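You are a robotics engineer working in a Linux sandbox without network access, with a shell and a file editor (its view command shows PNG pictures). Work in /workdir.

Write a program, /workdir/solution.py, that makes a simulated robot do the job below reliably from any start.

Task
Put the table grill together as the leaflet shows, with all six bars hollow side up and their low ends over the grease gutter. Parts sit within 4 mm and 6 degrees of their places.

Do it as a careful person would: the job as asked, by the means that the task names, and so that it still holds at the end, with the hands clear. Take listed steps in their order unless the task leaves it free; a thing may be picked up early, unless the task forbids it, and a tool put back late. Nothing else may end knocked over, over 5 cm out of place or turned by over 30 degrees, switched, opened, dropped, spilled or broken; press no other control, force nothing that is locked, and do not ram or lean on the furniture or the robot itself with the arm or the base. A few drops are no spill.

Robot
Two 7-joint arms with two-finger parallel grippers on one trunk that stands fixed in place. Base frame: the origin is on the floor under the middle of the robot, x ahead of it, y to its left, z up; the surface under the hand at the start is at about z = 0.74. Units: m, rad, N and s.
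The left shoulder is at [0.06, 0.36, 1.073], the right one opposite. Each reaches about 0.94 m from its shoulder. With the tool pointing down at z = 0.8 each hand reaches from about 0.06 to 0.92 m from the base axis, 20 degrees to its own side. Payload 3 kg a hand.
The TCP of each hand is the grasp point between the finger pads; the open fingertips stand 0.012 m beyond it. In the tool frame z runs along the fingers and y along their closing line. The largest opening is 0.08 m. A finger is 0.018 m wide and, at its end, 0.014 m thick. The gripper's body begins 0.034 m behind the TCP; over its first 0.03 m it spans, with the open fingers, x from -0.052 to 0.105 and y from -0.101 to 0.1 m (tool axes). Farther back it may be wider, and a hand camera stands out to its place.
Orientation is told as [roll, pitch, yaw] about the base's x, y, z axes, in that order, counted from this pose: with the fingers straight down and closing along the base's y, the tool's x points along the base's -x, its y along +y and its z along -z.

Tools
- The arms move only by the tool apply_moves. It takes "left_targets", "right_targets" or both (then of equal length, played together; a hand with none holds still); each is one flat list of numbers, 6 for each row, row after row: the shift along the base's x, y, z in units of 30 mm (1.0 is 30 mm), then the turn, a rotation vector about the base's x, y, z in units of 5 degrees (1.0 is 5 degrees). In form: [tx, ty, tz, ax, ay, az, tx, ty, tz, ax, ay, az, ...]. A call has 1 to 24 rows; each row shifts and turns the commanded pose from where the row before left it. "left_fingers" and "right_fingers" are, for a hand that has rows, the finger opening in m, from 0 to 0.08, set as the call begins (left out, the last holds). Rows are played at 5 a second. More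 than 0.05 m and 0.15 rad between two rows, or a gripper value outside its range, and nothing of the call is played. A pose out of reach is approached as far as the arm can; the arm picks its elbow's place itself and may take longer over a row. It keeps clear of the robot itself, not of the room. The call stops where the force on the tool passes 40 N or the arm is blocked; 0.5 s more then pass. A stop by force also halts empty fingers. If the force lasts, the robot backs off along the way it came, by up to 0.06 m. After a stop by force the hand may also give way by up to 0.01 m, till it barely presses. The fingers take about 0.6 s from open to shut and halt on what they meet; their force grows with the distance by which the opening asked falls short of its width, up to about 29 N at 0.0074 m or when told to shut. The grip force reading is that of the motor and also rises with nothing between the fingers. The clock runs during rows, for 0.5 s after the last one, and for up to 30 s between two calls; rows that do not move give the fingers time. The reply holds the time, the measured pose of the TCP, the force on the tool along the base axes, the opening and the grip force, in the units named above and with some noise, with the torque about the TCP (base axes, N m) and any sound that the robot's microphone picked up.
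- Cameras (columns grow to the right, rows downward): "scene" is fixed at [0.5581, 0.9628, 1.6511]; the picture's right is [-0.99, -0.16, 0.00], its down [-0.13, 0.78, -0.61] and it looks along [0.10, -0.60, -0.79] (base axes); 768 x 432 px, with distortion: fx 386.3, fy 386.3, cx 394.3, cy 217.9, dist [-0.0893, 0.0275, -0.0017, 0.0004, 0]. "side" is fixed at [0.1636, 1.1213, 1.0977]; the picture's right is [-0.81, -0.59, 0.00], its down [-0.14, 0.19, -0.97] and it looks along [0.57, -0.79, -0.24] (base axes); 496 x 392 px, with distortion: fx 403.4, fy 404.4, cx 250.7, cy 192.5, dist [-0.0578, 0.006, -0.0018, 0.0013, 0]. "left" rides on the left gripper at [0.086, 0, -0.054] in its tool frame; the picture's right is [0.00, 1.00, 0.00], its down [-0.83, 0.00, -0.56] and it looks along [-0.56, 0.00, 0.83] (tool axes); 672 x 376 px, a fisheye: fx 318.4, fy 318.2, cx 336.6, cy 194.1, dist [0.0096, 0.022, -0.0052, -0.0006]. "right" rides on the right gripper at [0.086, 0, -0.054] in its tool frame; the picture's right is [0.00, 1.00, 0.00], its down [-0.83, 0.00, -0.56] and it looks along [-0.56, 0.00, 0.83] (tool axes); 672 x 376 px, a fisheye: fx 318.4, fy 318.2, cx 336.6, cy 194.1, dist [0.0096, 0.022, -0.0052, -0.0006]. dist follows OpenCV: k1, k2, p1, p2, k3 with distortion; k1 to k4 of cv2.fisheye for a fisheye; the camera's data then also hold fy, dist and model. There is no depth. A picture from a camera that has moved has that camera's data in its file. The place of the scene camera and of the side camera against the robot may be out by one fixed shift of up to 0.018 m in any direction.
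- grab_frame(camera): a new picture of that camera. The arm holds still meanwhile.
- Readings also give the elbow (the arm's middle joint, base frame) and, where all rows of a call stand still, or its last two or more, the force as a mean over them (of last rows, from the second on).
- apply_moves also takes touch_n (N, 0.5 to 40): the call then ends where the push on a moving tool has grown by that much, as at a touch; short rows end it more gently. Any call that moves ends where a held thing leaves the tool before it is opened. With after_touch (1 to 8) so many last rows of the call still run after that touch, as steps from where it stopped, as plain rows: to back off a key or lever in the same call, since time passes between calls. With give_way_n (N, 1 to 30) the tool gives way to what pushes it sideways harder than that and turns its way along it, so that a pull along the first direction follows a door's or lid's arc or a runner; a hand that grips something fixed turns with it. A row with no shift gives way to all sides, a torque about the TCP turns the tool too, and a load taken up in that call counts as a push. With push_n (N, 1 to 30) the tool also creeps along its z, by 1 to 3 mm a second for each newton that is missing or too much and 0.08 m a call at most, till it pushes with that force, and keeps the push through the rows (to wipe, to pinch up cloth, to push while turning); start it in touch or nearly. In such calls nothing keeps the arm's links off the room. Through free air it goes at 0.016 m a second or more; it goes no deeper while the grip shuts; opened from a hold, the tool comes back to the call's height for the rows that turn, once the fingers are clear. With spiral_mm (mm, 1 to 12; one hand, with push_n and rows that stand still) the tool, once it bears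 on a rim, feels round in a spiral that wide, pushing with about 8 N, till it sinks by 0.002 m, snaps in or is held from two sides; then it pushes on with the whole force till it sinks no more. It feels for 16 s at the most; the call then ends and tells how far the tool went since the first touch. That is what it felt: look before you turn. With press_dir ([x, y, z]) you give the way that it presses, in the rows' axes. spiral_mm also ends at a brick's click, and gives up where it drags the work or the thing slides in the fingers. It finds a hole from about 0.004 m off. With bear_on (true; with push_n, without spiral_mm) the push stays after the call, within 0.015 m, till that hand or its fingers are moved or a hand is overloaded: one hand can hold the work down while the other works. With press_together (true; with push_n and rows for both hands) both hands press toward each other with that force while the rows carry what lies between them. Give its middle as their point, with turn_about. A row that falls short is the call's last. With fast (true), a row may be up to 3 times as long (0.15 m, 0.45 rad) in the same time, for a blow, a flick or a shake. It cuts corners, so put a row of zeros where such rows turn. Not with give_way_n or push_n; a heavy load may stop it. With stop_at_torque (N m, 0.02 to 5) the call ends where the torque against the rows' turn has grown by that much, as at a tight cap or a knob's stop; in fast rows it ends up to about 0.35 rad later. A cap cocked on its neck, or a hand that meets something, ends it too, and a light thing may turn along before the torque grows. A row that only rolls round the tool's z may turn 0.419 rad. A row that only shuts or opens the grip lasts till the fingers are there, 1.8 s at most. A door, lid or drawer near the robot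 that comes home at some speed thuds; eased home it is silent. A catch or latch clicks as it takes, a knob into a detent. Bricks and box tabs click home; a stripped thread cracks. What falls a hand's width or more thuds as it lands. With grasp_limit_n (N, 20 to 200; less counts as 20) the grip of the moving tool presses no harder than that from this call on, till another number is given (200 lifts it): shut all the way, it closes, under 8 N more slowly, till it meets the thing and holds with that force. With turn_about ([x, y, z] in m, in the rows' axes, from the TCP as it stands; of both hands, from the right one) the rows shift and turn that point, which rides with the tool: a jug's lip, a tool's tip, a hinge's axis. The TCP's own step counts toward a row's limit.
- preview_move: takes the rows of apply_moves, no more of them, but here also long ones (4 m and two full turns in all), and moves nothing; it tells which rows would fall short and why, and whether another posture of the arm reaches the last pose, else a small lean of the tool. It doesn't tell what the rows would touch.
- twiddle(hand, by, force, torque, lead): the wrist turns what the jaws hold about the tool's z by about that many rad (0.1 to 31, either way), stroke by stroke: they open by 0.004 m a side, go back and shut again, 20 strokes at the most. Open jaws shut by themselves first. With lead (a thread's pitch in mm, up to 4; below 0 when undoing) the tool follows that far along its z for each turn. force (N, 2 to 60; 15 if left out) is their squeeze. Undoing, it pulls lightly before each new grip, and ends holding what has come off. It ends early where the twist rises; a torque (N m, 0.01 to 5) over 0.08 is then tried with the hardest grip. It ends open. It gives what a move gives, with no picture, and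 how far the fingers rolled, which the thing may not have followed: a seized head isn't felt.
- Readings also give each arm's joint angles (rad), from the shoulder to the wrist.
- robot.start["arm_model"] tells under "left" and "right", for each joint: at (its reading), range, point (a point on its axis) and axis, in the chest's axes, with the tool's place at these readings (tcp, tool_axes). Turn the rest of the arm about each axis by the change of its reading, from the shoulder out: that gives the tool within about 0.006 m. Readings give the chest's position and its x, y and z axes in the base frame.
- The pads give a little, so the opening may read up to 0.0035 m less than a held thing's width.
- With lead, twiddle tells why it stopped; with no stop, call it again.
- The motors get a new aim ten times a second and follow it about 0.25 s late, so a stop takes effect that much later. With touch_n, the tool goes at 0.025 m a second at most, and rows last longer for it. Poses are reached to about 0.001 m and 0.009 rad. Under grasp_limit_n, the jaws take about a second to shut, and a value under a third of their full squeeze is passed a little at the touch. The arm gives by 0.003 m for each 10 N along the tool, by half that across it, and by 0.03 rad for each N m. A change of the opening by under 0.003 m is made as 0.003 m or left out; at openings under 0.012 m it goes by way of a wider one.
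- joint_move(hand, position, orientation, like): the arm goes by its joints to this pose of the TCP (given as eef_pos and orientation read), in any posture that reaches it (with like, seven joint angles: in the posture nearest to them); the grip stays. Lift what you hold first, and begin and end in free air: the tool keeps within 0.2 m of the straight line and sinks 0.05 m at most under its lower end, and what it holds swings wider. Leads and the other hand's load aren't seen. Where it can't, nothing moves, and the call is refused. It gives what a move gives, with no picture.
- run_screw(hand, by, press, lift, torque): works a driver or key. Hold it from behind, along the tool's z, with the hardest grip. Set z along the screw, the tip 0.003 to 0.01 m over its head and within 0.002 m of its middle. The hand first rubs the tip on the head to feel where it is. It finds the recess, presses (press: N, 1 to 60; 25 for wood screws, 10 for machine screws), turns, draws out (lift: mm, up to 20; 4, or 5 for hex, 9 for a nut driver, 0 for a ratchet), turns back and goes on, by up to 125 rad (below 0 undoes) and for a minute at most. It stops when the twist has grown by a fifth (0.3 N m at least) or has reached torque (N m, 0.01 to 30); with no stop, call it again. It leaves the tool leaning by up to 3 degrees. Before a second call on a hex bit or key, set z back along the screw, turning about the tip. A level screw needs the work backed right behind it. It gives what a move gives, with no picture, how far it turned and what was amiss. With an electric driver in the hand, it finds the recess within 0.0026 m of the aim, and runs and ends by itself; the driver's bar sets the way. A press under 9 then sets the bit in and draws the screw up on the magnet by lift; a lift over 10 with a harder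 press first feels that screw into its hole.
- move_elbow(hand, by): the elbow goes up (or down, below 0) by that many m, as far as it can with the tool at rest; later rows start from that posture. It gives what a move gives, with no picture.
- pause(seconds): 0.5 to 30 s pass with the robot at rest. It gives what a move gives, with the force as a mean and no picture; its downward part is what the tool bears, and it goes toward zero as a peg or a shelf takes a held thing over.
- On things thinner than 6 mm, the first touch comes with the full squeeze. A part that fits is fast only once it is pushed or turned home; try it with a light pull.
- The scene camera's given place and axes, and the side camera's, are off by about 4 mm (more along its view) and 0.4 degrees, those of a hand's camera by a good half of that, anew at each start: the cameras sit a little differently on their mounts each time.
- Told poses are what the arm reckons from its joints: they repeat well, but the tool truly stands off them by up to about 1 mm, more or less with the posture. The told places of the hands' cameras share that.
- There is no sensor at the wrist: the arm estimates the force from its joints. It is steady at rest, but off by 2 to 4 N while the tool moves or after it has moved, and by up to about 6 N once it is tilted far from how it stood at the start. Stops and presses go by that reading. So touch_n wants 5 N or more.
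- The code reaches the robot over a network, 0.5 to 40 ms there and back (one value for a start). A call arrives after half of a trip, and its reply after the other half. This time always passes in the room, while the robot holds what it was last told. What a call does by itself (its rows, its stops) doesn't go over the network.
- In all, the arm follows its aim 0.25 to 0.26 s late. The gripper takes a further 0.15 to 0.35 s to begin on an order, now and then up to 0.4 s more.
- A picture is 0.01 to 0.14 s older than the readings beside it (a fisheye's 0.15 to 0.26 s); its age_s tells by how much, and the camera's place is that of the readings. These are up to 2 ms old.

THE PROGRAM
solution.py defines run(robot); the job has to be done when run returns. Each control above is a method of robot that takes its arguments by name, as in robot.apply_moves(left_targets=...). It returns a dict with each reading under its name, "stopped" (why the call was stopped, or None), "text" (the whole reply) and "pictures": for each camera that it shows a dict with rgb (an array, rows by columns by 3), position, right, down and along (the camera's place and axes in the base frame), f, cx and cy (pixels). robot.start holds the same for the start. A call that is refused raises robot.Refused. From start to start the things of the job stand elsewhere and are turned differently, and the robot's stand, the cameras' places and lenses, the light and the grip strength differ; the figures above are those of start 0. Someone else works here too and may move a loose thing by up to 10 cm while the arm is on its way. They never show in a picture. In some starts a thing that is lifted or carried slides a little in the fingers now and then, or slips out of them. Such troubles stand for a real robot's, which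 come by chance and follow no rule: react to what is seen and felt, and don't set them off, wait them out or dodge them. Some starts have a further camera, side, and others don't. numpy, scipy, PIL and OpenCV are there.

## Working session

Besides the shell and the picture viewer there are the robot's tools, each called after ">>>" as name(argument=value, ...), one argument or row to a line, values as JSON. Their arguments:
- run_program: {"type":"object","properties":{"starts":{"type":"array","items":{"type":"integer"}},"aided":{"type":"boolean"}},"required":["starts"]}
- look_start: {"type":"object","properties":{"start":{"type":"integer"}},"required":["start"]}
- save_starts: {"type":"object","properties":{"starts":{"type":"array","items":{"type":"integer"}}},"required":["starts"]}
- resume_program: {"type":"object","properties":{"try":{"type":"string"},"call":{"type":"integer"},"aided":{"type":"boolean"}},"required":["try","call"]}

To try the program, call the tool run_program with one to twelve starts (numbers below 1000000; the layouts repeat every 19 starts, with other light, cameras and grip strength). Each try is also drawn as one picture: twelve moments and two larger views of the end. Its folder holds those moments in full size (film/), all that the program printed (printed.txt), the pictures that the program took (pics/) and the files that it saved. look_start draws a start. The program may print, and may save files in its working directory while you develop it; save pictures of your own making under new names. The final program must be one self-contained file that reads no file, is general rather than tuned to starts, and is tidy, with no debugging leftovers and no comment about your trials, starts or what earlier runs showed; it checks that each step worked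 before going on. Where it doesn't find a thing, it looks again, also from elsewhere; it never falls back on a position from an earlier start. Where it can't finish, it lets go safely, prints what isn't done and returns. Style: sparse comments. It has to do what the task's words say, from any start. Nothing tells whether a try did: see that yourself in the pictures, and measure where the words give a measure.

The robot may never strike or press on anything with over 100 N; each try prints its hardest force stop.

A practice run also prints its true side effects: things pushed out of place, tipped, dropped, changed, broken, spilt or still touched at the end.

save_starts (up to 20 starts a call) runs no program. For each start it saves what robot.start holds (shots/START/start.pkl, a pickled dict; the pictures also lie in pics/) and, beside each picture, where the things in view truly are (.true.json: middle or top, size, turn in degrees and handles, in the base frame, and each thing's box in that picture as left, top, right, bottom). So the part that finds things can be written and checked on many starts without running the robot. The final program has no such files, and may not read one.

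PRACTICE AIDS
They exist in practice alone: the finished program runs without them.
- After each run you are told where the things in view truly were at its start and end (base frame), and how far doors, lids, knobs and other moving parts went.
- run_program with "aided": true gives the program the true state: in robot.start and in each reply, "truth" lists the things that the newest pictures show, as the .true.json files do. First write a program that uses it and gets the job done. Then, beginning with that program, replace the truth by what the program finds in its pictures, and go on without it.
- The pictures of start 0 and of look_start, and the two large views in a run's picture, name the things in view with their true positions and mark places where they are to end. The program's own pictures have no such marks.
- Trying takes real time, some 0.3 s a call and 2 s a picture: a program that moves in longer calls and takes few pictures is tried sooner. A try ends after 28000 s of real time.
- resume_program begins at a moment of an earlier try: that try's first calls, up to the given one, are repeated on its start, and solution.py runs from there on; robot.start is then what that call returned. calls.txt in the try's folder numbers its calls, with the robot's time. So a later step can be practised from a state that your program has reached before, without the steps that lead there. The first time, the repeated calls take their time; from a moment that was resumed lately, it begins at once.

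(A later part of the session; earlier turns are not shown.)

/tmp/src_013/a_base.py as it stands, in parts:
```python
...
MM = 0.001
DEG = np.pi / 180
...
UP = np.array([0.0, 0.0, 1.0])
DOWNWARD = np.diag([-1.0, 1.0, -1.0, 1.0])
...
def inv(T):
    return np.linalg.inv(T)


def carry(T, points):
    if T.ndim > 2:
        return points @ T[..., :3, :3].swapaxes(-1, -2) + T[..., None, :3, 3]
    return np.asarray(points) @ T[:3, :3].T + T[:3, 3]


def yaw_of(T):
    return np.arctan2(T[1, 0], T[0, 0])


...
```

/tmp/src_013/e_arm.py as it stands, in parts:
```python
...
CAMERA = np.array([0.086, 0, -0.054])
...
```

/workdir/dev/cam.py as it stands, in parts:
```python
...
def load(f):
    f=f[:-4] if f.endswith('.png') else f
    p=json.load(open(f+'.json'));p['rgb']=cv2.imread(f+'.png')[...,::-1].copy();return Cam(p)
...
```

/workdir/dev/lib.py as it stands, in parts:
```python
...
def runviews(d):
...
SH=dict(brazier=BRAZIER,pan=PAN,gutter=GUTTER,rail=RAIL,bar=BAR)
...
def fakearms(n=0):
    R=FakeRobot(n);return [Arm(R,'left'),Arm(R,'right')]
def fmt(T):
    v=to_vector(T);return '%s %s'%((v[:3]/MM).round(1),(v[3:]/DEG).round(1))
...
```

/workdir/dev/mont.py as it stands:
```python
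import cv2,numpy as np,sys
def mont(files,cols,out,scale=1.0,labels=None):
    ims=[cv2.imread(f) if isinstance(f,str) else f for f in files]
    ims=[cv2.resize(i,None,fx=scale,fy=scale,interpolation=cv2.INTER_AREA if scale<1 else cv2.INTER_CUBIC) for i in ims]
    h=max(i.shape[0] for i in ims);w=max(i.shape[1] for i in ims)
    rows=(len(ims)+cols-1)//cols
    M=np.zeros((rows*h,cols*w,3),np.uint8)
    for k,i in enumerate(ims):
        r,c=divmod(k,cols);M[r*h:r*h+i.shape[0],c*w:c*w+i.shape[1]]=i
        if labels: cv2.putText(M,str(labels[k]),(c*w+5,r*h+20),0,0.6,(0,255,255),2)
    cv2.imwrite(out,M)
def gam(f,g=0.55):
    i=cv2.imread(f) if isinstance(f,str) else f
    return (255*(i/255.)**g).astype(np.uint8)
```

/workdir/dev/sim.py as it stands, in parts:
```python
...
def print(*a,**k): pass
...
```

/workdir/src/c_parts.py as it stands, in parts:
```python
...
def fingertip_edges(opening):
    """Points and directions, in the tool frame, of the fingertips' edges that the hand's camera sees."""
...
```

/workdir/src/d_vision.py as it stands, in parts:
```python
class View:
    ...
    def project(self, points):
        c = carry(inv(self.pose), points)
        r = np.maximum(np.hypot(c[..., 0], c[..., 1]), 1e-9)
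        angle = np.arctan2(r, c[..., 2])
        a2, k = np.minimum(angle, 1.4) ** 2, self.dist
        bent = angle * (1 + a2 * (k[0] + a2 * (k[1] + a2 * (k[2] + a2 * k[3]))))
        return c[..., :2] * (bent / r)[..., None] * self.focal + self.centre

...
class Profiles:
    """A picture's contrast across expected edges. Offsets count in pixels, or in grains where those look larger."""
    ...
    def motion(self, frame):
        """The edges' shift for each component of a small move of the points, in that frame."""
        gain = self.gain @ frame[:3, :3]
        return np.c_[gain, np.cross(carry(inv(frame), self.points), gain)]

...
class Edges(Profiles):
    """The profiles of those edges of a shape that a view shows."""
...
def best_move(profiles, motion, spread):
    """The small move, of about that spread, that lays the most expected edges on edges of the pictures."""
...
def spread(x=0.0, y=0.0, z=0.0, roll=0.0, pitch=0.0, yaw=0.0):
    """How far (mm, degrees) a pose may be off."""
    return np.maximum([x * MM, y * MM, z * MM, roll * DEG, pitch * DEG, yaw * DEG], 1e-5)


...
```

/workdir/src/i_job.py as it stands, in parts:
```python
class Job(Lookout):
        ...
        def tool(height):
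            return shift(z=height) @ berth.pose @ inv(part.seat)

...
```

```bash
cd /workdir; awk '/^pick left gutter|^pick right gutter/{c++} c>=1' runs/020_start105/trace.txt | grep -v "  play" | cut -c1-190 | awk '/^pick .* bar/{exit} {print}' | tail -75; cat dev/show.py dev/t15.py; sed -n 1,80p dev/lib.py
```

```text
     fit rail stand+ v [35, 36] d [-0.1  0.4 -0.3] [-0.  -0.  -0.1] sup 0.85 0.84 n 478 err [0.1 0.1 0.2 0.  0.  0. ]
     fit rail v [35, 36] d [ 0.1 -0.1  0.5] [-0.3 -0.1  0. ] sup 0.95 0.98 n 292 err [0.3 0.4 0.4 0.6 0.2 0.1]
place left rail berth(brazier 1 [  0. -60.  62.] [  0.   0. 180.]) call 127 t 247 cpu 31
   truth held 37 rail [ 1.9 -0.5  9.2] off [-1.9 -0.5 -0.2]
     fit rail v [37] d [-2.  -0.1 -0.1] [ 1.7 -0.2  0. ] sup 1.00 1.00 n 64 err [0.7 0.2 0.5 0.8 0.6 0.2]
     fit rail v [37] d [-2.8  1.   0.3] [ 3.5 -0.1 -0.1] sup 1.00 1.00 n 65 err [0.8 0.3 0.6 1.4 1.  0.2]
     fit brazier+ v [37] d [ 0.9 -0.1  1. ] [ 0.   0.  -0.6] sup 0.93 0.93 n 344 err [0.1 0.1 0.1 0.  0.  0. ]
   truth held 38 rail [ 1.7 -0.4  9.9] off [ 0.4  0.3 -0.8]
     fit rail v [38] d [-0.1 -0.1  0.1] [ 0.4 -0.  -0.1] sup 1.00 1.00 n 65 err [0.6 0.2 0.4 0.8 0.6 0.1]
     fit rail v [38] d [-0.1  0.   0.1] [ 0.7 -0.1 -0.1] sup 1.00 1.00 n 66 err [0.8 0.3 0.6 1.4 1.  0.1]
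     fit brazier+ v [37, 38] d [-0.1 -0.   0.8] [0.  0.  0.2] sup 0.92 0.92 n 599 err [0.1 0.1 0.1 0.  0.  0. ]
       stopped 134 stopped in row 4 (left hand): the force on the tool changed by as much as was asked; the commanded pose now lies on the row's line, as far along as the tool got
       stopped 135 stopped in row 2 (left hand): the force on the tool changed by as much as was asked; the commanded pose now lies on the row's line, as far along as the tool got
   truth held 39 rail [ 0.6  0.1 10.1] off [ 1.6  1.1 -1.1]
     fit rail v [39] d [-0.4 -0.1 -0.1] [-0.3 -0.2  0.1] sup 0.96 0.96 n 66 err [0.9 0.2 0.5 0.8 0.6 0.1]
     fit rail v [39] d [ 2.  -0.7 -0.3] [-1.2 -4.4  0.2] sup 0.98 0.98 n 66 err [0.7 0.2 0.6 1.3 1.1 0.1]
     fit brazier+ v [37, 39] d [ 0.2 -0.1  1. ] [ 0.   0.  -0.1] sup 0.90 0.83 n 503 err [0.1 0.1 0.1 0.  0.  0. ]
   truth held 40 rail [0.3 0.3 9.8] off [ 2.3  1.3 -0.7]
     fit rail v [40] d [-1.1 -0.1 -0.4] [-0.3 -0.6 -0. ] sup 0.94 0.94 n 65 err [0.8 0.2 0.6 0.8 0.6 0.2]
     fit rail v [40] d [ 3.1 -0.6 -0.3] [-1.1 -4.9 -0. ] sup 0.99 0.99 n 65 err [0.7 0.2 0.7 1.3 1.2 0.2]
     fit brazier+ v [37, 40] d [-0.4  0.2  0.8] [0.  0.  0.1] sup 0.93 0.94 n 607 err [0.1 0.1 0.1 0.  0.  0. ]
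       stopped 141 stopped in row 4 (left hand): the force on the tool changed by as much as was asked; the commanded pose now lies on the row's line, as far along as the tool got
   truth held 41 rail [ 0.6  0.  10.4] off [ 3.4  0.9 -0.9]
     fit rail v [41] d [ 0.3 -0.1  0. ] [-0.4 -0.1 -0. ] sup 0.99 0.99 n 66 err [0.7 0.2 0.5 0.8 0.6 0.1]
     fit rail v [41] d [ 2.2 -0.4  0.1] [-0.9 -1.9  0. ] sup 0.99 0.99 n 66 err [0.8 0.2 0.6 1.3 1.2 0.1]
     fit brazier+ v [37, 41] d [-0.   0.2  0.8] [ 0.   0.  -0.1] sup 0.93 0.95 n 480 err [0.1 0.1 0.1 0.  0.  0. ]
   truth held 42 rail [ 1.3  0.3 10.8] off [ 2.4  1.1 -1.3]
     fit rail v [42] d [ 0.6 -0.2 -0.2] [ 0.1 -0.1  0.1] sup 0.98 0.98 n 66 err [0.7 0.2 0.5 0.8 0.6 0.1]
     fit rail v [42] d [ 1.4 -0.3 -0.5] [-0.  -0.6  0.1] sup 0.98 0.98 n 66 err [0.7 0.2 0.6 1.3 1.1 0.1]
     fit brazier+ v [37, 42] d [ 0.4 -0.4  1.4] [ 0.  -0.  -0.1] sup 0.80 0.63 n 591 err [0.1 0.1 0.1 0.  0.  0. ]
       stopped 148 stopped in row 3 (left hand): the force on the tool changed by as much as was asked; the commanded pose now lies on the row's line, as far along as the tool got
       stopped 149 stopped in row 2 (left hand): the force on the tool changed by as much as was asked; the commanded pose now lies on the row's line, as far along as the tool got
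   truth held 43 rail [ 1.6 -0.1 10.7] off [ 1.5  1.  -1.1]
     fit rail v [43] d [ 0.2 -0.  -0.2] [-0.2  0.  -0.1] sup 1.00 1.00 n 66 err [0.6 0.2 0.5 0.8 0.6 0.1]
     fit rail v [43] d [ 1.4 -0.6 -0.5] [-1.  -0.9 -0.2] sup 1.00 1.00 n 68 err [0.8 0.2 0.6 1.3 1.1 0.1]
     fit brazier+ v [37, 43] d [ 0.  -0.1  1.4] [ 0. -0. -0.] sup 0.83 0.68 n 542 err [0.1 0.1 0.1 0.  0.  0. ]
   truth held 44 rail [ 0.9  0.  10.6] off [ 2.   1.1 -0.8]
     fit rail v [44] d [ 0.2 -0.2 -0.4] [-0.2 -0.1 -0. ] sup 1.00 1.00 n 66 err [0.6 0.2 0.5 0.8 0.6 0.2]
     fit rail v [44] d [ 0.6 -0.4 -0.7] [-0.5 -0.2  0. ] sup 1.00 1.00 n 68 err [0.8 0.2 0.6 1.3 1.1 0.1]
     fit brazier+ v [37, 44] d [-0.   0.   1.5] [ 0. -0. -0.] sup 0.81 0.66 n 600 err [0.1 0.1 0.1 0.  0.  0. ]
   truth held 45 rail [ 1.1  0.  11.2] off [ 1.5  1.2 -1. ]
     fit rail v [45] d [ 0.4 -0.2 -0.1] [ 0.  -0.2 -0.1] sup 1.00 1.00 n 68 err [0.6 0.2 0.4 0.8 0.6 0.1]
     fit rail v [45] d [ 1.  -0.4 -0.2] [-0.3 -0.6 -0.1] sup 1.00 1.00 n 68 err [0.8 0.2 0.6 1.3 1.1 0.1]
     fit brazier+ v [37, 45] d [-0.1  0.   1.3] [ 0. -0.  0.] sup 0.83 0.58 n 466 err [0.1 0.1 0.1 0.  0.  0. ]
let_go left rail berth(brazier 1 [  0. -60.  62.] [  0.   0. 180.]) call 156 t 307 cpu 34
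inspect left ['rail', 'rail'] call 158 t 310 cpu 34
     fit brazier+ v [46] d [-0.7  2.7 -1.2] [ 0.  -0.   0.1] sup 0.96 0.96 n 514 err [0.1 0.1 0.2 0.  0.  0. ]
     fit rail v [46] d [-0.7  0.2  0. ] [-0.2 -0.  -0. ] sup 0.91 0.91 n 155 err [0.3 0.2 0.3 0.3 0.  0.1]
     fit rail v [46] d [-0.2 -0.2  0. ] [-0.3  0.   0. ] sup 0.99 0.99 n 153 err [0.3 0.2 0.3 0.2 0.  0.1]
  => error rail 1 [ 0.7 -0.2  0. ] [ 0.2  0.  -0. ]
  => error rail 0 [-0.2  0.3  0.1] [ 0.3 -0.  -0. ]
pick left gutter [-36.   12.5  19. ] [  0. 180.   0.] berth(brazier 0 [  0.  -99.5  58. ] [  0.   0. 180.]) call 160 t 312 cpu 35
     fit gutter+ v [47] d [-2.8 -4.6 -0.1] [0. 0. 0.] sup 0.91 0.91 n 101 err [0.5 0.1 0.4 0.  0.  0.1]
     fit gutter+ v [47, 48] d [ 0.8  0.3 -0.3] [ 0.  -0.  -0.1] sup 0.92 0.92 n 170 err [0.3 0.1 0.4 0.  0.  0.1]
place left gutter berth(brazier 0 [  0.  -99.5  58. ] [  0.   0. 180.]) call 169 t 324 cpu 35
   truth held 49 gutter [-36.3 -12.5   9.3] off [ 0.3 -0.   0.1]
     fit gutter v [49] d [ 0.3  0.1 -0.3] [ 0.3 -0.1 -0.1] sup 0.68 0.68 n 48 err [0.2 0.2 0.5 0.9 0.5 0.2]
     fit gutter v [49] d [-9.6 -0.8  3.7] [-0.7 -2.5  0.2] sup 0.84 0.84 n 45 err [0.3 0.2 1.4 2.8 1.  0.2]
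     fit brazier+ v [49] d [-0.8 -0.3  0.2] [ 0.   0.  -0.1] sup 0.94 0.94 n 304 err [0.1 0.2 0.1 0.  0.  0.1]
   truth held 50 gutter [-37.  -11.9   9.5] off [10.9  1.3 -4.3]
     fit gutter v [50] d [-1.9 -0.1 -0.1] [0.1 0.3 0.2] sup 0.88 0.88 n 43 err [0.4 0.2 0.5 0.9 0.6 0.2]
     fit gutter v [50] d [ 7.2 -0.6  4. ] [-0.4  0.1  0.1] sup 0.87 0.87 n 50 err [0.4 0.2 1.3 2.6 1.  0.2]
     fit brazier+ v [49, 50] d [ 0.1 -0.1  0.4] [0. 0. 0.] sup 0.93 0.92 n 434 err [0.1 0.1 0.1 0.  0.  0.1]
       stopped 176 stopped in row 4 (left hand): the force on the tool changed by as much as was asked; the commanded pose now lies on the row's line, as far along as the tool got
   truth held 51 gutter [-37.3 -12.4   7.7] off [13.1  0.8 -2.3]
     fit gutter v [51] d [ 0.7 -0.  -0.3] [ 0.4 -0.5 -0.1] sup 0.81 0.81 n 44 err [0.5 0.2 0.5 0.9 0.6 0.2]
     fit gutter v [51] d [11.9 -0.1  0.8] [ 0.7 -1.7 -0.1] sup 0.89 0.89 n 46 err [0.3 0.2 1.4 2.6 0.8 0.2]
     fit brazier+ v [49, 51] d [-0.1 -0.   0.4] [ 0.  0. -0.] sup 0.93 0.90 n 376 err [0.1 0.1 0.1 0.  0.  0.1]
let_go left gutter berth(brazier 0 [  0.  -99.5  58. ] [  0.   0. 180.]) call 177 t 341 cpu 36
inspect left ['gutter'] call 179 t 344 cpu 36
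     fit brazier+ v [52] d [0.8 0.6 0.3] [0.  0.  0.1] sup 0.87 0.87 n 570 err [0.1 0.1 0.1 0.  0.  0. ]
     fit gutter v [52] d [-1.6 -1.1 -0.1] [ 0.  -0.  -0.5] sup 0.91 0.91 n 104 err [0.5 0.1 0.3 0.  0.  0.1]
     fit brazier+ v [52, 53] d [ 0.  -0.3  0.5] [ 0. -0.  0.] sup 0.82 0.73 n 1138 err [0.1 0.  0.1 0.  0.  0. ]
     fit gutter v [52, 53] d [ 0.1 -0.3  0. ] [-0. -0. -0.] sup 0.86 0.81 n 221 err [0.4 0.1 0.3 0.  0.  0.1]
  => error gutter 0 [ 1.4  1.3 -0. ] [ 0.   0.  -0.5]
from lib import *
V=runviews(sys.argv[1]);ims=[];lab=[]
for a in sys.argv[2:]:
    i=int(a.rstrip('o'))
    items=[(SH[f['shape']],np.array(f['pose'])) for f in V.fits if f['views'][-1]==i and f['shape'] in SH] if a.endswith('o') else []
    ims.append(overlay(V[i],items,1.4,0.6));lab.append(a)
mont(ims,2,'m1.png',1,lab)
from lib import *
ims=[];lab=[]
for a in sys.argv[1:]:
    r,i=a.split(':');V=runviews(r);o=i.endswith('o');i=int(i.rstrip('o'))
    items=[(SH[f['shape']],np.array(f['pose'])) for f in V.fits if f['views'][-1]==i and f['shape'] in SH] if o else []
    ims.append(overlay(V[i],items,1.2,0.6));lab.append(a)
mont(ims,2,'m1.png',1,lab)
import sys,json,glob,re,pickle,os,time
src=''.join(open(f).read() for f in sorted(glob.glob('/workdir/src/[a-z]_*.py')))
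exec(compile(src,'all_src','exec'),globals())
from mont import mont,gam
NOM=None
def loadview(f,mount,opening=0.08,tool=None):
    f=f[:-4] if f.endswith('.png') else f
    p=json.load(open(f+'.json'));p['rgb']=cv2.imread(f+'.png')[...,::-1].copy()
    v=View(p,np.eye(4),opening,mount)
    if tool is None:
        M=np.eye(4);M[:3,:3]=np.array([[0,1,0],[-0.8269,0,-0.5624],[-0.5624,0,0.8269]]).T;M[:3,3]=[0.0855,0,-0.054]
        tool=v.told@inv(M)
    v.tool=tool;v.name=os.path.basename(f)
    return v
def overlay(v,items,scale=2,g=0.6,r=2.5,blockers=()):
    im=gam(np.clip(v.image[...,::-1],0,255).astype(np.uint8),g);im=cv2.resize(im,None,fx=scale,fy=scale,interpolation=cv2.INTER_CUBIC)
    for sh,T in items:
        e=Edges(v,sh,T,3,blockers);d,q=e.nearest(r)
        for p,dd,qq,o in zip(e.pixels,d,q,e.outline):
            c=(0,255,0) if qq>0.2 and abs(dd)<0.7 else (0,255,255) if qq>0.2 else (0,0,255)
            cv2.circle(im,tuple(int(round(a*16)) for a in (p+0.5)*scale-0.5),16,c,-1,cv2.LINE_AA,4)
    return im
def tpose(c,yaw,z=0.74): return shift(c[0],c[1],z)@turn(z=yaw*DEG)
def toolpose(pos,ori):
    T=shift(*pos);T[:3,:3]=Rotation.from_euler('xyz',ori).as_matrix()@DOWNWARD[:3,:3];return T
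def startviews(s):
    st=pickle.load(open(f'/workdir/shots/{s}/start.pkl','rb'));V=[]
    for h in ('left','right'):
        V.append(View(st['pictures'][h],toolpose(st[h+'_eef_pos'],st[h+'_orientation']),st[h+'_gripper_width'],np.zeros(6)))
    return V
def truth(s):
    out=[]
    for f in glob.glob(f'/workdir/shots/{s}/pics/*.true.json'):
        for t in json.load(open(f))['things']:
            if not any(o['name']==t['name'] and o['centre']==t['centre'] for o in out): out.append(t)
    return out
def layout(s):
    T=truth(s);g=lambda n:[t for t in T if t['name']==n];L={}
    t=g('table brazier')[0];L['brazier']=tpose(t['centre'],t['yaw'])@shift(y=0.018)
    t=g('coal pan')[0];L['pan']=tpose(t['centre'],t['yaw'])
    t=g('grease gutter')[0];L['gutter']=tpose(t['centre'],t['yaw'])
    r=g('notched rail');L['rails']=tpose(np.mean([t['centre'] for t in r],0),r[0]['yaw'])
    r=g('grill bar');L['bars']=tpose(np.mean([t['centre'] for t in r],0),r[0]['yaw']+90)
    return L
def perr(A,B,sym=True):
    d=to_vector(inv(B)@A);y=wrap(yaw_of(A)-yaw_of(B))
    if sym: y=wrap(2*y)/2
    return np.r_[(A[:3,3]-B[:3,3])/MM,y/DEG]
class FakeRobot:
    def __init__(s,n): s.start=pickle.load(open(f'/workdir/shots/{n}/start.pkl','rb'))
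EDGE={4:.57,5:.57,9:.57,10:.57,7:.62}
def truescene(s):
    L=layout(s);return Scene((EDGE.get(s,.52),0),L['brazier'],L['bars'],L['rails'],L['pan'],L['gutter'])
def runviews(d):
    d=glob.glob('/workdir/runs/'+d+'*')[0];log=json.load(open(d+'/log.json'))
    F=[f for f in sorted(glob.glob(d+'/pics/*.png')) if re.search(r'_(left|right)\.png',f) and not os.path.basename(f).startswith('000')]
    last={l['arm']:np.array(l['mount']) for l in log}
    class L(dict):
        def __missing__(s,i):
            l=log[i];v=loadview(F[i],last[l['arm']],l['opening'],np.array(l['tool']));s[i]=v;return v
    V=L();V.files=F;V.log=log;V.dir=d
    V.fits=json.load(open(d+'/fits.json')) if os.path.exists(d+'/fits.json') else []
    return V
SH=dict(brazier=BRAZIER,pan=PAN,gutter=GUTTER,rail=RAIL,bar=BAR)
def snapscene(V,call,arms):
    s=[x for x in json.load(open(V.dir+'/snaps.json')) if x['call']<=call][-1]
    I=np.eye(4);S=Scene(tuple(s['front']),I,I,I,I,I)
    for t,d in zip(S.things,s['things']):
        c=d['carrier'];t.seat=np.array(d['seat']);t.place=d['place'];t.lost=d['lost']
        t.carrier=None if c is None else {a.name:a for a in arms}[c] if isinstance(c,str) else S.things[c]
    return S
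def fakearms(n=0):
    R=FakeRobot(n);return [Arm(R,'left'),Arm(R,'right')]
def fmt(T):
    v=to_vector(T);return '%s %s'%((v[:3]/MM).round(1),(v[3:]/DEG).round(1))
np.set_printoptions(suppress=True,precision=3,linewidth=200)
```

```bash
cd /workdir/dev; OMP_NUM_THREADS=1 python3 show.py 020_start105 48 49 51 52 52o 53o
```

```text
(no output)
```

View /workdir/dev/m1.png

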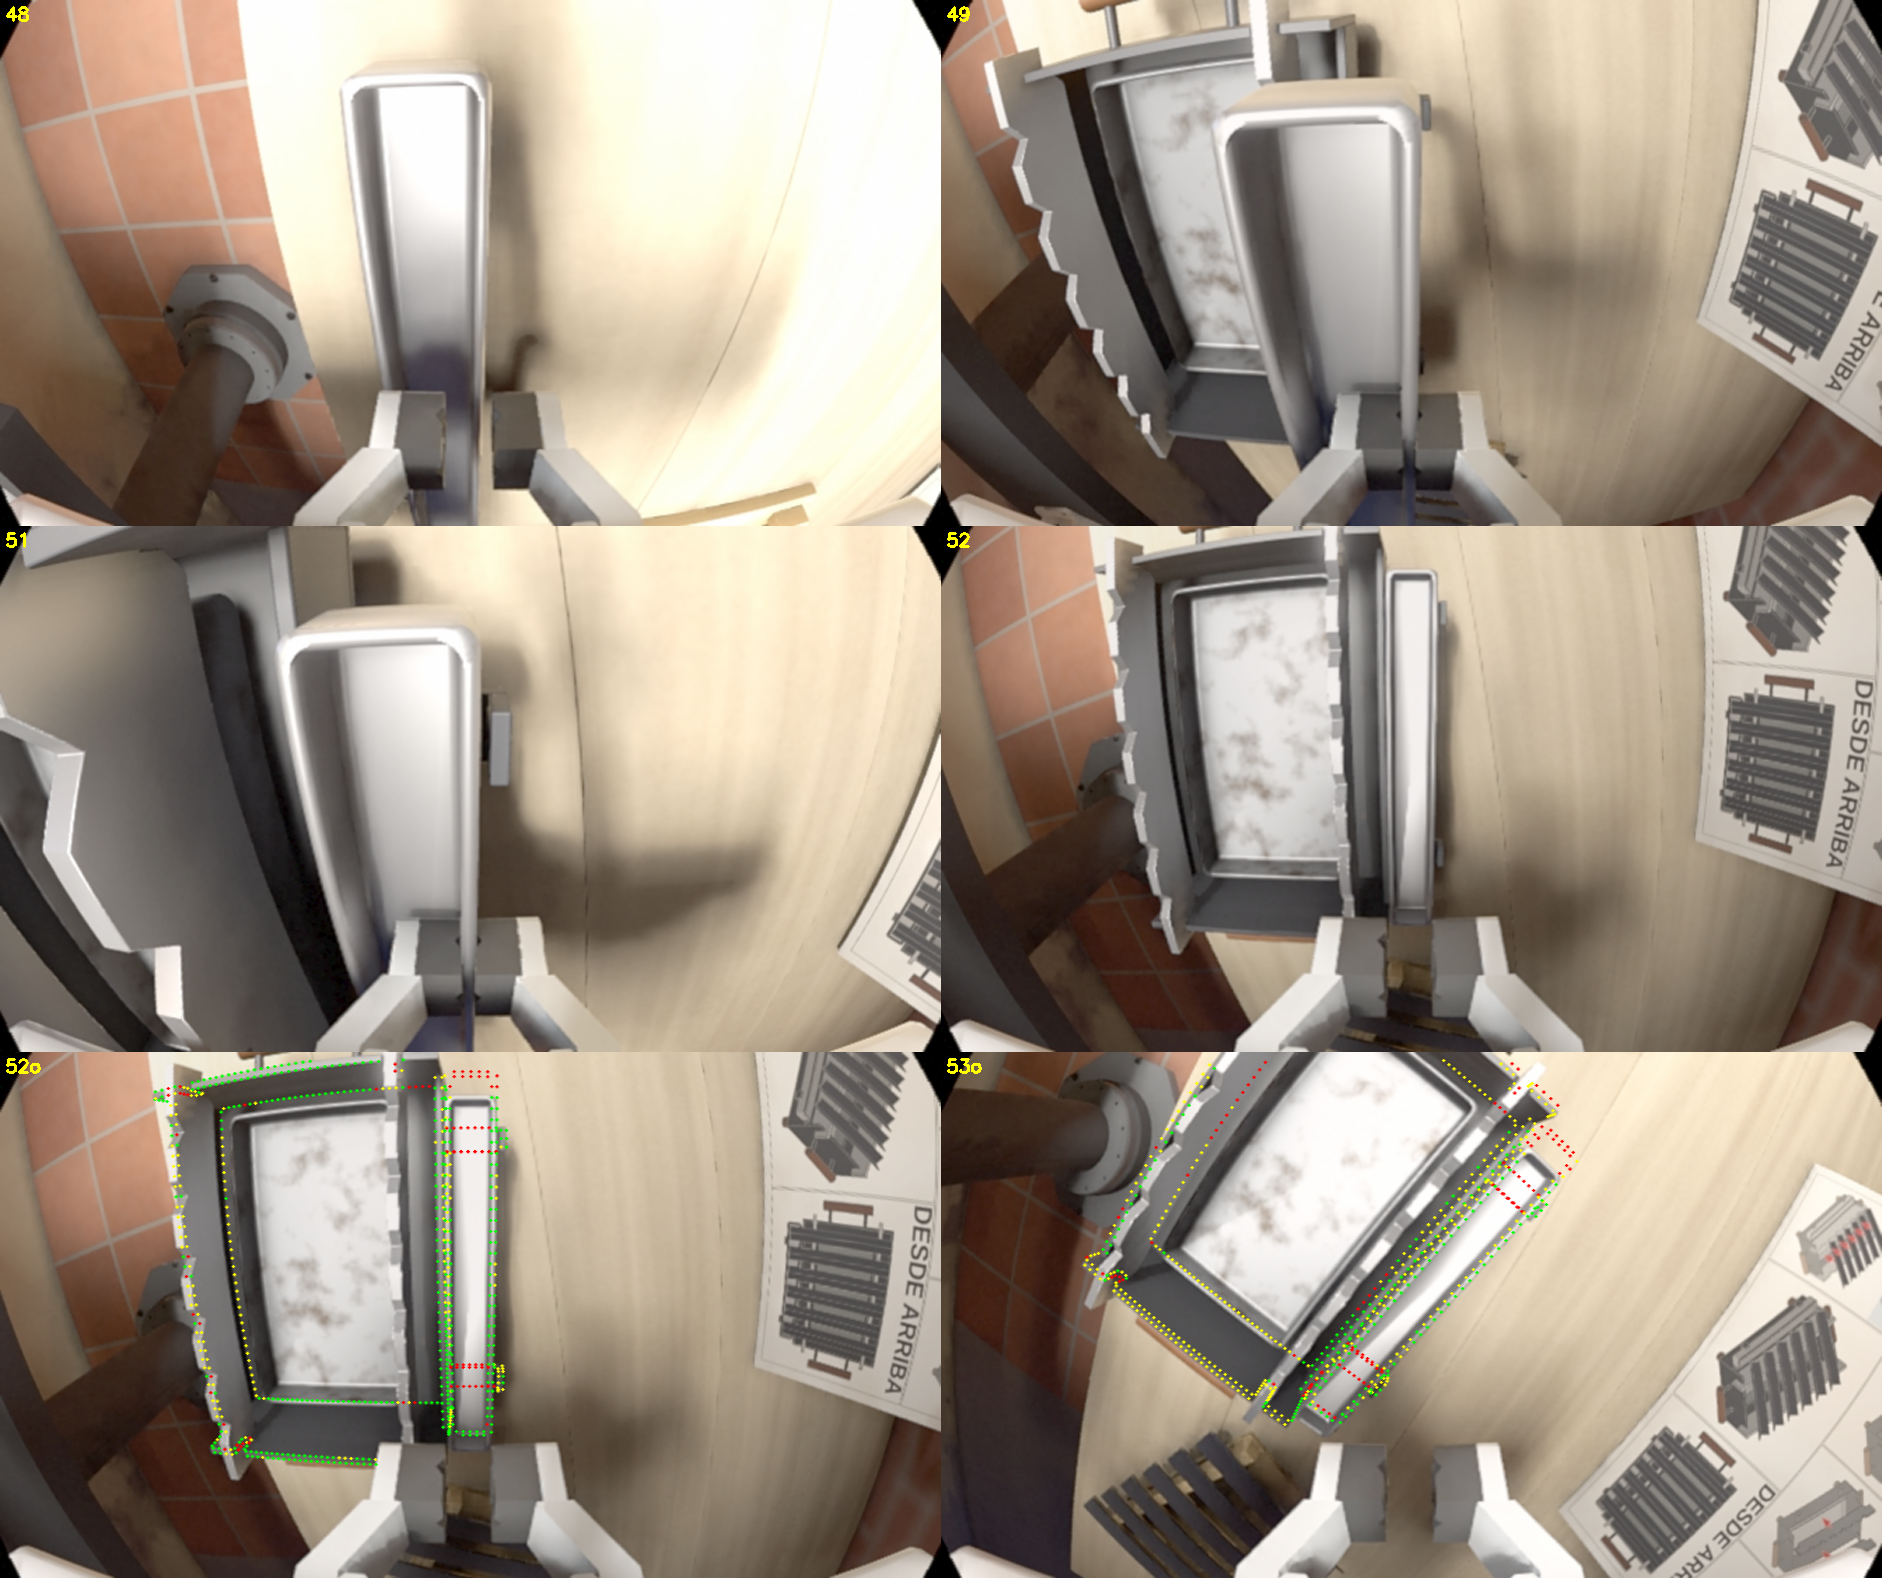

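```bash
cd /workdir/dev; cat > t20.py <<'E'
from lib import *
# in-hand views of trays, zoomed, with the model's edges at the truth-based pose
def lines(v,shape,T,im,sc,col=(0,0,255)):
    e=Edges(v,shape,T,3)
    for p in e.pixels: cv2.circle(im,tuple(int(round(a*16)) for a in (p+0.5)*sc-0.5),18,col,-1,cv2.LINE_AA,4)
ims=[];lab=[]
arms=fakearms()
for a in sys.argv[1:]:
    r,i,k=a.split(':');V=runviews(r);i=int(i);v=V[i]
    S=[s for s in json.load(open(V.dir+'/snaps.json')) if s['view']<=i][-1]
    t=[t for t in S['things'] if isinstance(t['carrier'],str)][0];T=v.tool@np.array(t['seat'])
    sc=3.2;im=cv2.resize(gam(np.clip(v.image[...,::-1],0,255).astype(np.uint8),1.0),None,fx=sc,fy=sc,interpolation=cv2.INTER_CUBIC)
    lines(v,SH[k],T,im,sc)
    c=int(v.project(carry(T,[0,0,0.02]))[0].clip(200,472));c=300 if c<336 else 372
    ims.append(im[:int(300*sc),int((c-140)*sc):int((c+140)*sc)]);lab.append(a)
mont(ims,2,'m1.png',1,lab)
E
grep -H "truth held" ../runs/020*/trace.txt | grep -E "gutter|pan" | awk '{print $1,$4,$5}' | tr '\n' ';' | sed 's/..\/runs\/020_start//g; s/\/trace.txt://g'; OMP_NUM_THREADS=1 python3 t20.py 020_start105:49:gutter 020_start104:8:gutter 020_start104:20:pan 020_start103:11:pan
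```

```text
100 8 gutter;100 9 gutter;100 10 gutter;100 16 coal;100 17 coal;100 18 coal;100 39 gutter;100 40 gutter;100 41 gutter;101 8 gutter;101 9 gutter;101 10 gutter;101 20 coal;101 21 coal;101 22 coal;101 38 gutter;101 39 gutter;101 40 gutter;102 12 gutter;102 13 gutter;102 14 gutter;102 20 coal;102 21 coal;102 22 coal;102 43 gutter;102 44 gutter;102 45 gutter;103 11 coal;103 12 coal;103 13 coal;103 29 gutter;103 30 gutter;103 31 gutter;104 8 gutter;104 20 coal;104 21 coal;104 22 coal;105 8 gutter;105 9 gutter;105 10 gutter;105 16 coal;105 17 coal;105 18 coal;105 49 gutter;105 50 gutter;105 51 gutter;
```

View /workdir/dev/m1.png

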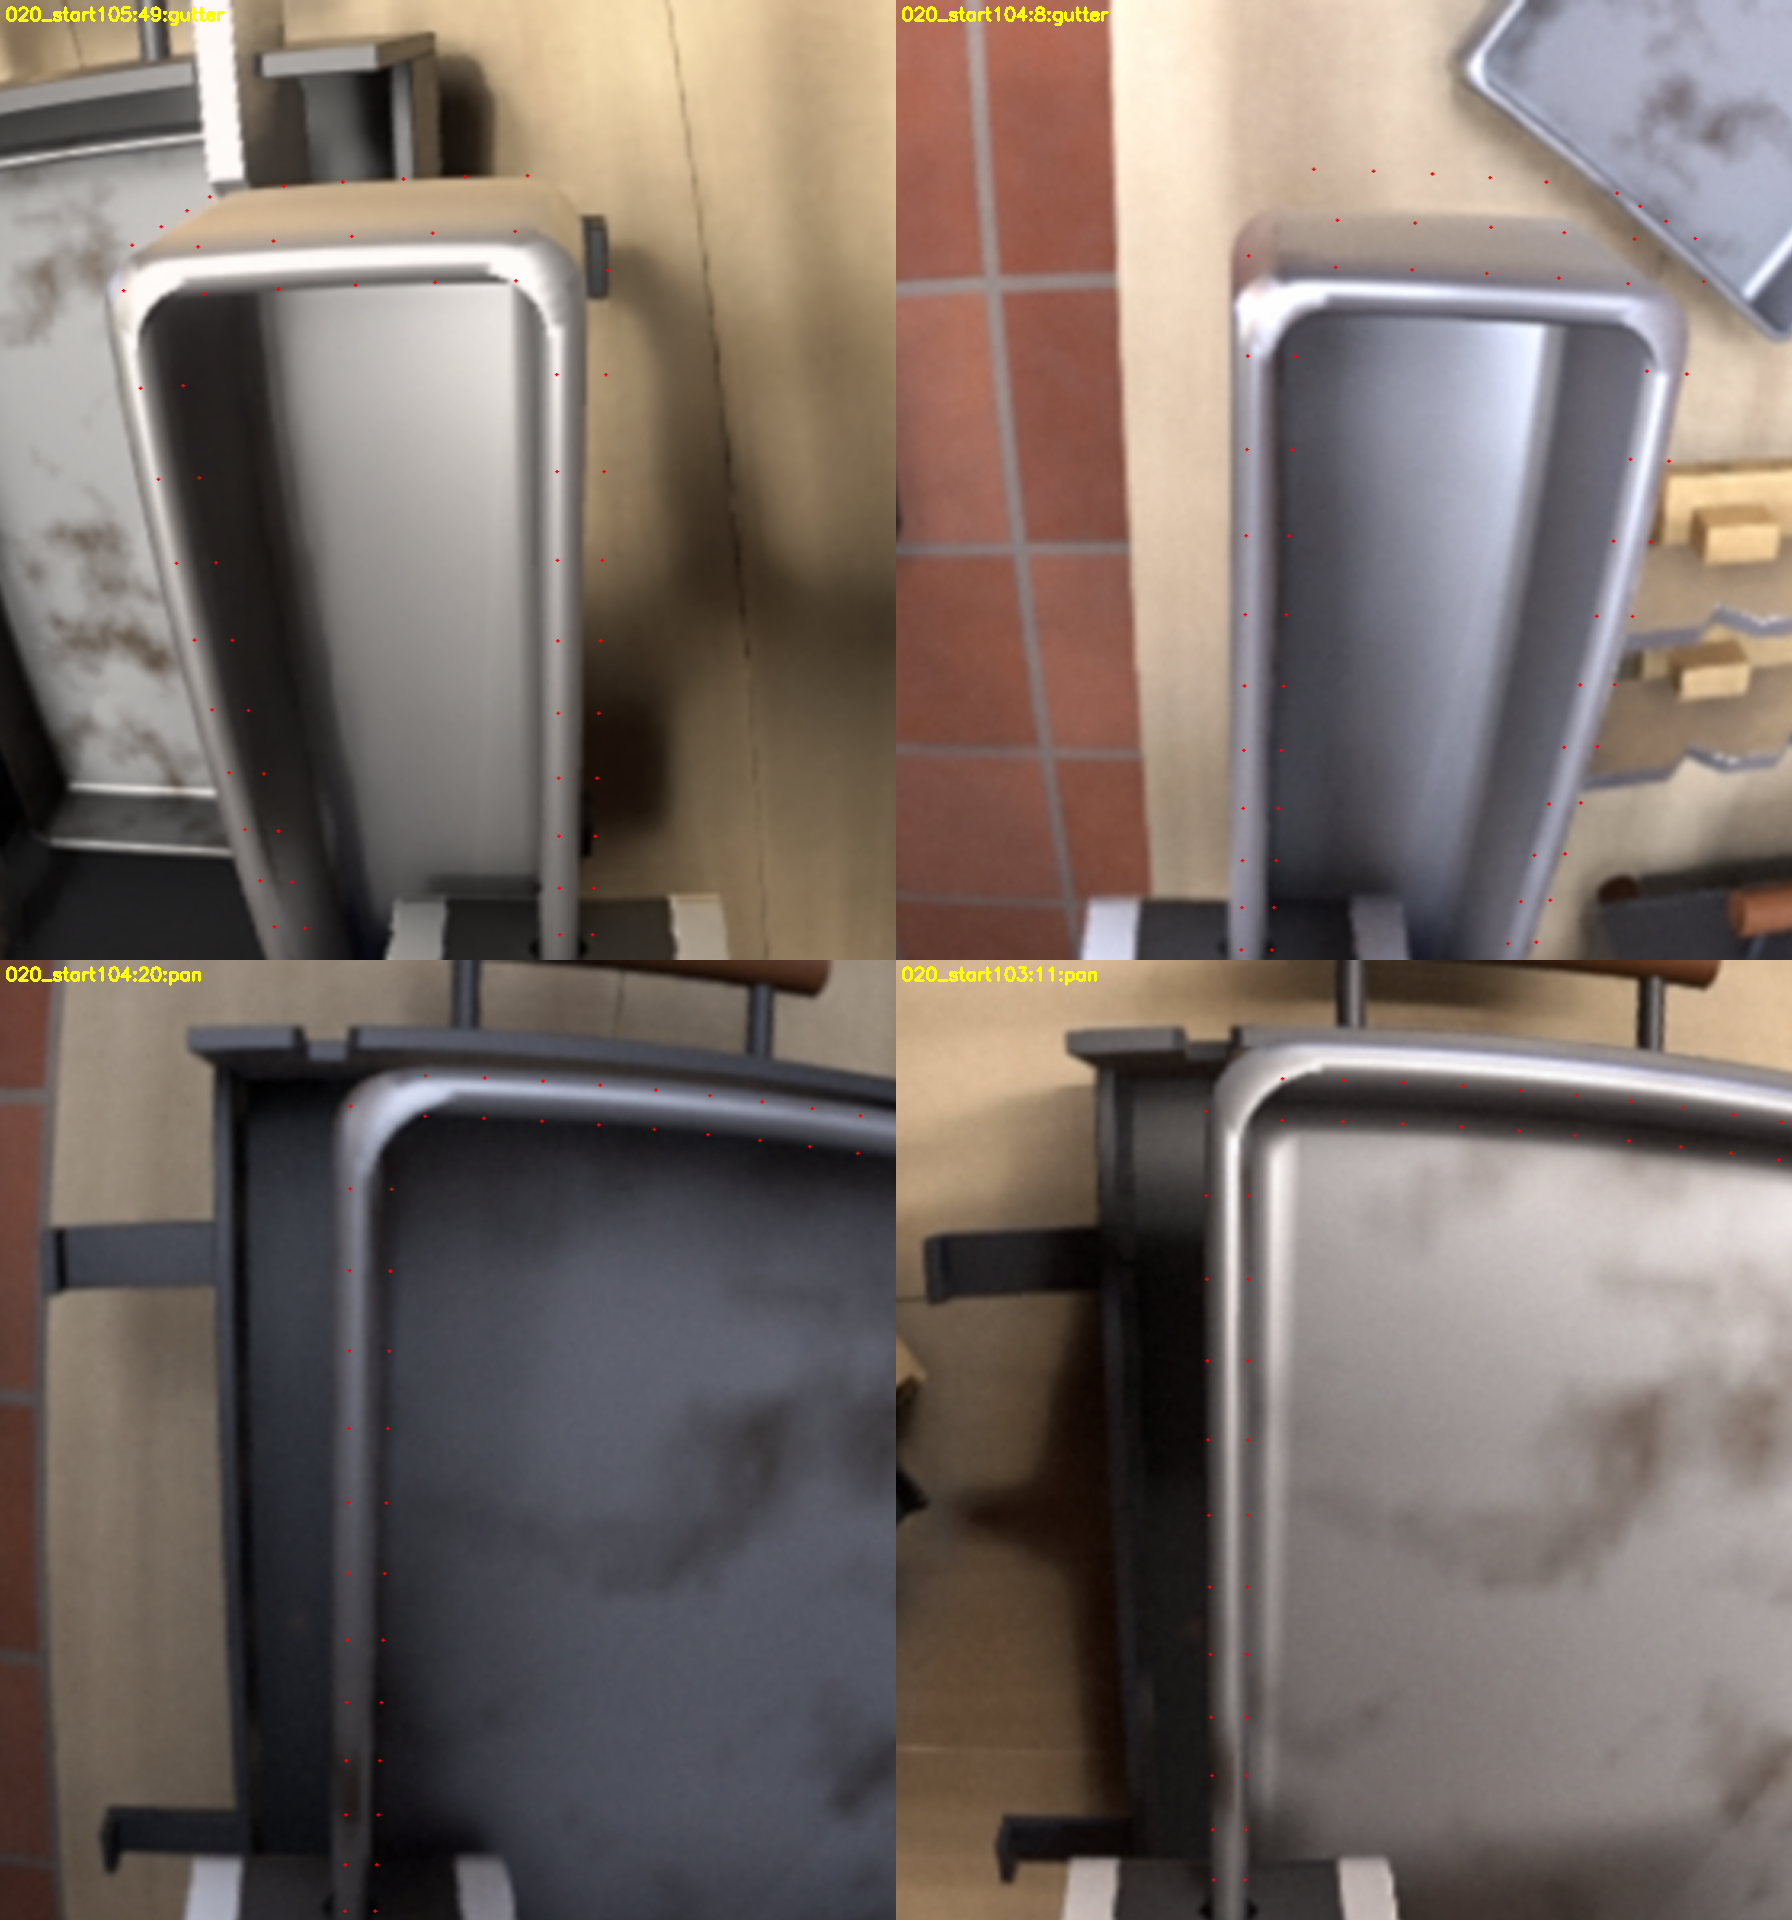

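```bash
cd /workdir/dev; cat > t21.py <<'E'
from lib import *
# per view: lateral / vertical pixel offset of the fingertips against the model under the run's calibration
for r in sys.argv[1:]:
    V=runviews(r);out={'left':[],'right':[]}
    for i in range(len(V.log)):
        if i>45: break
        v=V[i];p,t=fingertip_edges(v.opening)
        res=[]
        for half in (slice(0,48),slice(48,96)):
            P=Profiles(v,carry(v.tool,p[half]),t[half]@v.tool[:3,:3].T,UP,10)
            m=P.motion(v.tool);d=spread(1.5,1.5,0,0,0,0)
            s=best_move([P],m,d);res.append(s[:2]/MM)
        out[V.log[i]['arm']].append('%d:w%.0f[%.1f %.1f|%.1f %.1f]'%(i,v.opening/MM,res[0][0],res[1][0],res[0][1],res[1][1]))
    print(r,'mount',[(np.array(l['mount'])/np.r_[[MM]*3,[DEG]*3]).round(1) for l in V.log[5:7]])
    print(' '.join(out['left'][:22]))
E
OMP_NUM_THREADS=1 python3 t21.py 020_start105 020_start104 020_start103
```

```text
020_start105 mount [array([0., 0., 0., 0., 0., 0.]), array([-0.8,  1.1,  0.7, -0. , -0. , -0.1])]
0:w80[-0.1 0.1|-0.1 0.1] 2:w80[0.3 0.5|-0.2 0.1] 3:w80[-0.1 -0.1|0.4 0.0] 6:w12[-0.4 -0.2|0.2 -0.0] 7:w12[0.5 0.2|0.3 0.2] 8:w3[-0.1 0.2|-0.2 0.1] 9:w3[-0.4 0.1|-0.3 -0.2] 10:w3[-0.2 0.1|-0.1 -0.1] 11:w16[1.7 1.8|-1.6 -1.7] 12:w16[2.3 2.3|-1.6 -1.5] 13:w16[2.5 2.8|-1.8 -1.3] 14:w12[0.5 0.4|-0.1 -0.0] 15:w12[1.1 0.9|0.0 -0.0] 16:w3[-1.7 -1.5|-1.7 -1.6] 17:w3[-1.9 -1.9|-1.3 -1.5] 18:w3[-1.5 -1.5|-1.5 -1.5] 19:w12[-1.9 -1.6|-1.4 -1.7] 20:w12[-0.9 -1.1|-0.3 -0.2] 21:w12[2.5 2.8|-1.6 -1.3] 22:w12[2.0 2.3|-1.7 -1.5] 23:w12[2.5 2.8|-2.1 -2.0] 24:w12[2.0 2.0|-0.2 -0.4]
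020_start104 mount [array([0., 0., 0., 0., 0., 0.]), array([-0.5,  1.1, -3.1, -0. , -0.1, -0.1])]
0:w80[-0.5 -0.4|0.0 -0.3] 2:w80[-0.2 0.3|0.5 0.4] 3:w80[0.3 0.4|-0.1 0.1] 6:w11[-2.6 -2.6|-0.4 -0.8] 7:w11[-1.6 -1.6|-0.8 -0.7] 8:w3[-2.1 -2.1|-0.9 -0.9] 9:w0[0.3 0.4|-1.1 1.2] 10:w0[0.6 0.7|-1.0 1.3] 11:w16[-1.4 -0.9|-1.1 -1.0] 12:w16[-2.1 -2.1|-0.6 -0.8] 13:w16[-1.7 -2.1|-0.9 -1.0] 14:w12[-3.6 -3.6|0.0 -0.5] 15:w12[-3.3 -3.5|-0.1 -0.5] 16:w0[0.3 0.6|-0.8 1.4] 17:w0[-0.1 -0.0|-0.9 1.2] 18:w12[-0.1 0.1|1.5 1.6] 19:w12[0.4 0.3|1.4 1.6] 20:w3[-1.7 -1.6|-0.9 -0.9] 21:w3[-2.1 -2.0|-0.9 -0.9] 22:w3[-1.8 -2.3|-0.7 -0.8] 23:w12[-2.0 -2.3|-0.6 -0.8] 24:w18[0.3 0.3|-0.0 -0.0]
020_start103 mount [array([0., 0., 0., 0., 0., 0.]), array([ 1.1,  1.2, -1.1,  0. ,  0.1,  0.1])]
0:w80[-0.1 -0.2|0.3 -0.1] 2:w80[0.2 0.3|-0.2 0.1] 3:w80[0.1 -0.1|-0.1 0.0] 6:w16[0.2 0.1|0.1 -0.1] 7:w16[0.0 0.1|0.1 -0.2] 8:w16[0.3 0.3|0.2 0.1] 9:w12[-1.5 -1.2|-0.4 -0.4] 10:w12[-1.4 -1.6|-0.6 -0.6] 11:w3[-0.3 -0.2|0.2 -0.2] 12:w3[0.2 0.1|-0.2 -0.4] 13:w3[0.1 0.2|-0.1 -0.5] 14:w12[0.3 0.4|-0.1 -0.2] 15:w18[-0.2 -0.3|0.2 -0.0] 16:w18[0.1 -0.2|0.2 0.1] 17:w6[0.1 0.1|-0.1 -0.1] 18:w6[0.0 -0.2|-0.3 -0.3] 19:w6[0.1 0.1|-0.1 -0.1] 20:w18[0.6 0.5|0.1 -0.0] 21:w18[0.6 0.5|0.2 0.1] 22:w18[-0.5 -0.8|0.5 -0.0] 23:w6[-0.6 -0.6|0.4 0.1] 24:w6[-0.7 -1.0|0.2 -0.1]
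```

```bash
cd /workdir/dev; cat > t22.py <<'E'
from lib import *
for r in sys.argv[1:]:
    V=runviews(r);ref={}
    print(r)
    for i in range(26):
        v=V[i];a=V.log[i]['arm'];M=inv(v.tool)@v.told
        ref.setdefault(a,M)
        if a=='left': print(i,'yaw %4.0f'%(yaw_of(v.tool@DOWNWARD)/DEG),'cam in tool',(M[:3,3]/MM).round(1),'d',fmt(M@inv(ref[a]))[-17:],'base',((v.told[:3,3]-carry(v.tool,CAMERA))/MM).round(1))
E
OMP_NUM_THREADS=1 python3 t22.py 020_start105; cat ../runs/020_start105/pics/$(ls ../runs/020_start105/pics | grep left.json | sed -n 8p) | head -c 900
```

```text
020_start105
0 yaw    0 cam in tool [ 85.5   1.6 -55. ] d 0.] [-0.  0. -0.] base [0.5 1.6 1. ]
2 yaw   -0 cam in tool [ 85.7   1.5 -54.9] d  [-0.1  0.   0. ] base [0.5 1.5 0.8]
3 yaw    0 cam in tool [ 85.7   1.7 -55.2] d .2] [-0. -0. -0.] base [0.6 1.7 1.1]
6 yaw   -2 cam in tool [ 85.5   1.6 -55.2] d .2] [ 0. -0.  0.] base [0.8 1.5 1. ]
7 yaw   -2 cam in tool [ 85.7   1.7 -55. ] d .1] [-0.  0. -0.] base [0.4 1.7 1. ]
8 yaw    0 cam in tool [ 85.5   1.5 -54.9] d .1] [ 0. -0.  0.] base [0.5 1.5 0.9]
9 yaw    0 cam in tool [ 85.3   1.3 -55.1] d . ] [0.  0.1 0. ] base [0.7 1.3 1.1]
10 yaw    0 cam in tool [ 85.3   1.3 -55.1] d .1] [ 0. -0. -0.] base [0.7 1.3 1. ]
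11 yaw -100 cam in tool [ 87.   -0.1 -54.9] d .2] [0.  0.1 0. ] base [0.  0.7 1.2]
12 yaw -100 cam in tool [ 87.1  -0.1 -54.7] d  [-0.   0.  -0.1] base [0.1 1.1 0.7]
13 yaw -100 cam in tool [ 87.1   0.  -54.4] d .7] [0.  0.1 0. ] base [0.2 1.  0.7]
14 yaw  -27 cam in tool [ 86.1   1.4 -55.1] d .1] [-0.  0.  0.] base [0.6 1.3 1.1]
15 yaw  -27 cam in tool [ 86.2   1.5 -54.8] d  [ 0.1  0.  -0.1] base [0.7 1.4 0.8]
16 yaw   81 cam in tool [ 84.   -0.2 -55. ] d  [ 0.1 -0.  -0.1] base [0.5 2.  0.6]
17 yaw   81 cam in tool [ 84.2   0.2 -55.4] d .4] [0.1 0.  0. ] base [0.2 2.1 1.1]
18 yaw   81 cam in tool [ 84.3  -0.  -55.2] d  [ 0.1 -0.  -0.1] base [0.3 1.9 0.9]
19 yaw   81 cam in tool [ 84.4  -0.  -55.5] d .5] [-0.  0.  0.] base [0.4 1.9 1.1]
20 yaw   41 cam in tool [ 84.8   1.3 -55.1] d  [ 0.1 -0.1 -0. ] base [0.2 1.9 0.8]
21 yaw  -99 cam in tool [ 87.3   0.  -54.5] d  [ 0.   0.1 -0.1] base [0.2 1.1 0.8]
22 yaw  -99 cam in tool [ 87.1   0.1 -54.8] d .3] [0.  0.  0.1] base [0.2 1.  1. ]
23 yaw -100 cam in tool [ 87.2  -0.5 -54.4] d  [ 0.   0.1 -0. ] base [-0.3  1.1  0.7]
24 yaw  -60 cam in tool [ 87.    1.1 -54.7] d  [ 0.   0.  -0.1] base [0.6 1.2 1. ]
25 yaw -100 cam in tool [ 87.1  -0.2 -54.6] d  [-0.   0.1 -0. ] base [0.  0.9 0.9]
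{"position": [0.5288, 0.7573, 0.8397], "right": [0.0004, 1.0, -0.0091], "down": [0.8317, 0.0047, 0.5553], "along": [0.5553, -0.0078, -0.8317], "f": 318.4, "cx": 336.6, "cy": 194.1, "fy": 318.2, "dist": [0.0096, 0.022, -0.0052, -0.0006], "model": "fisheye", "age_s": 0.222}
```

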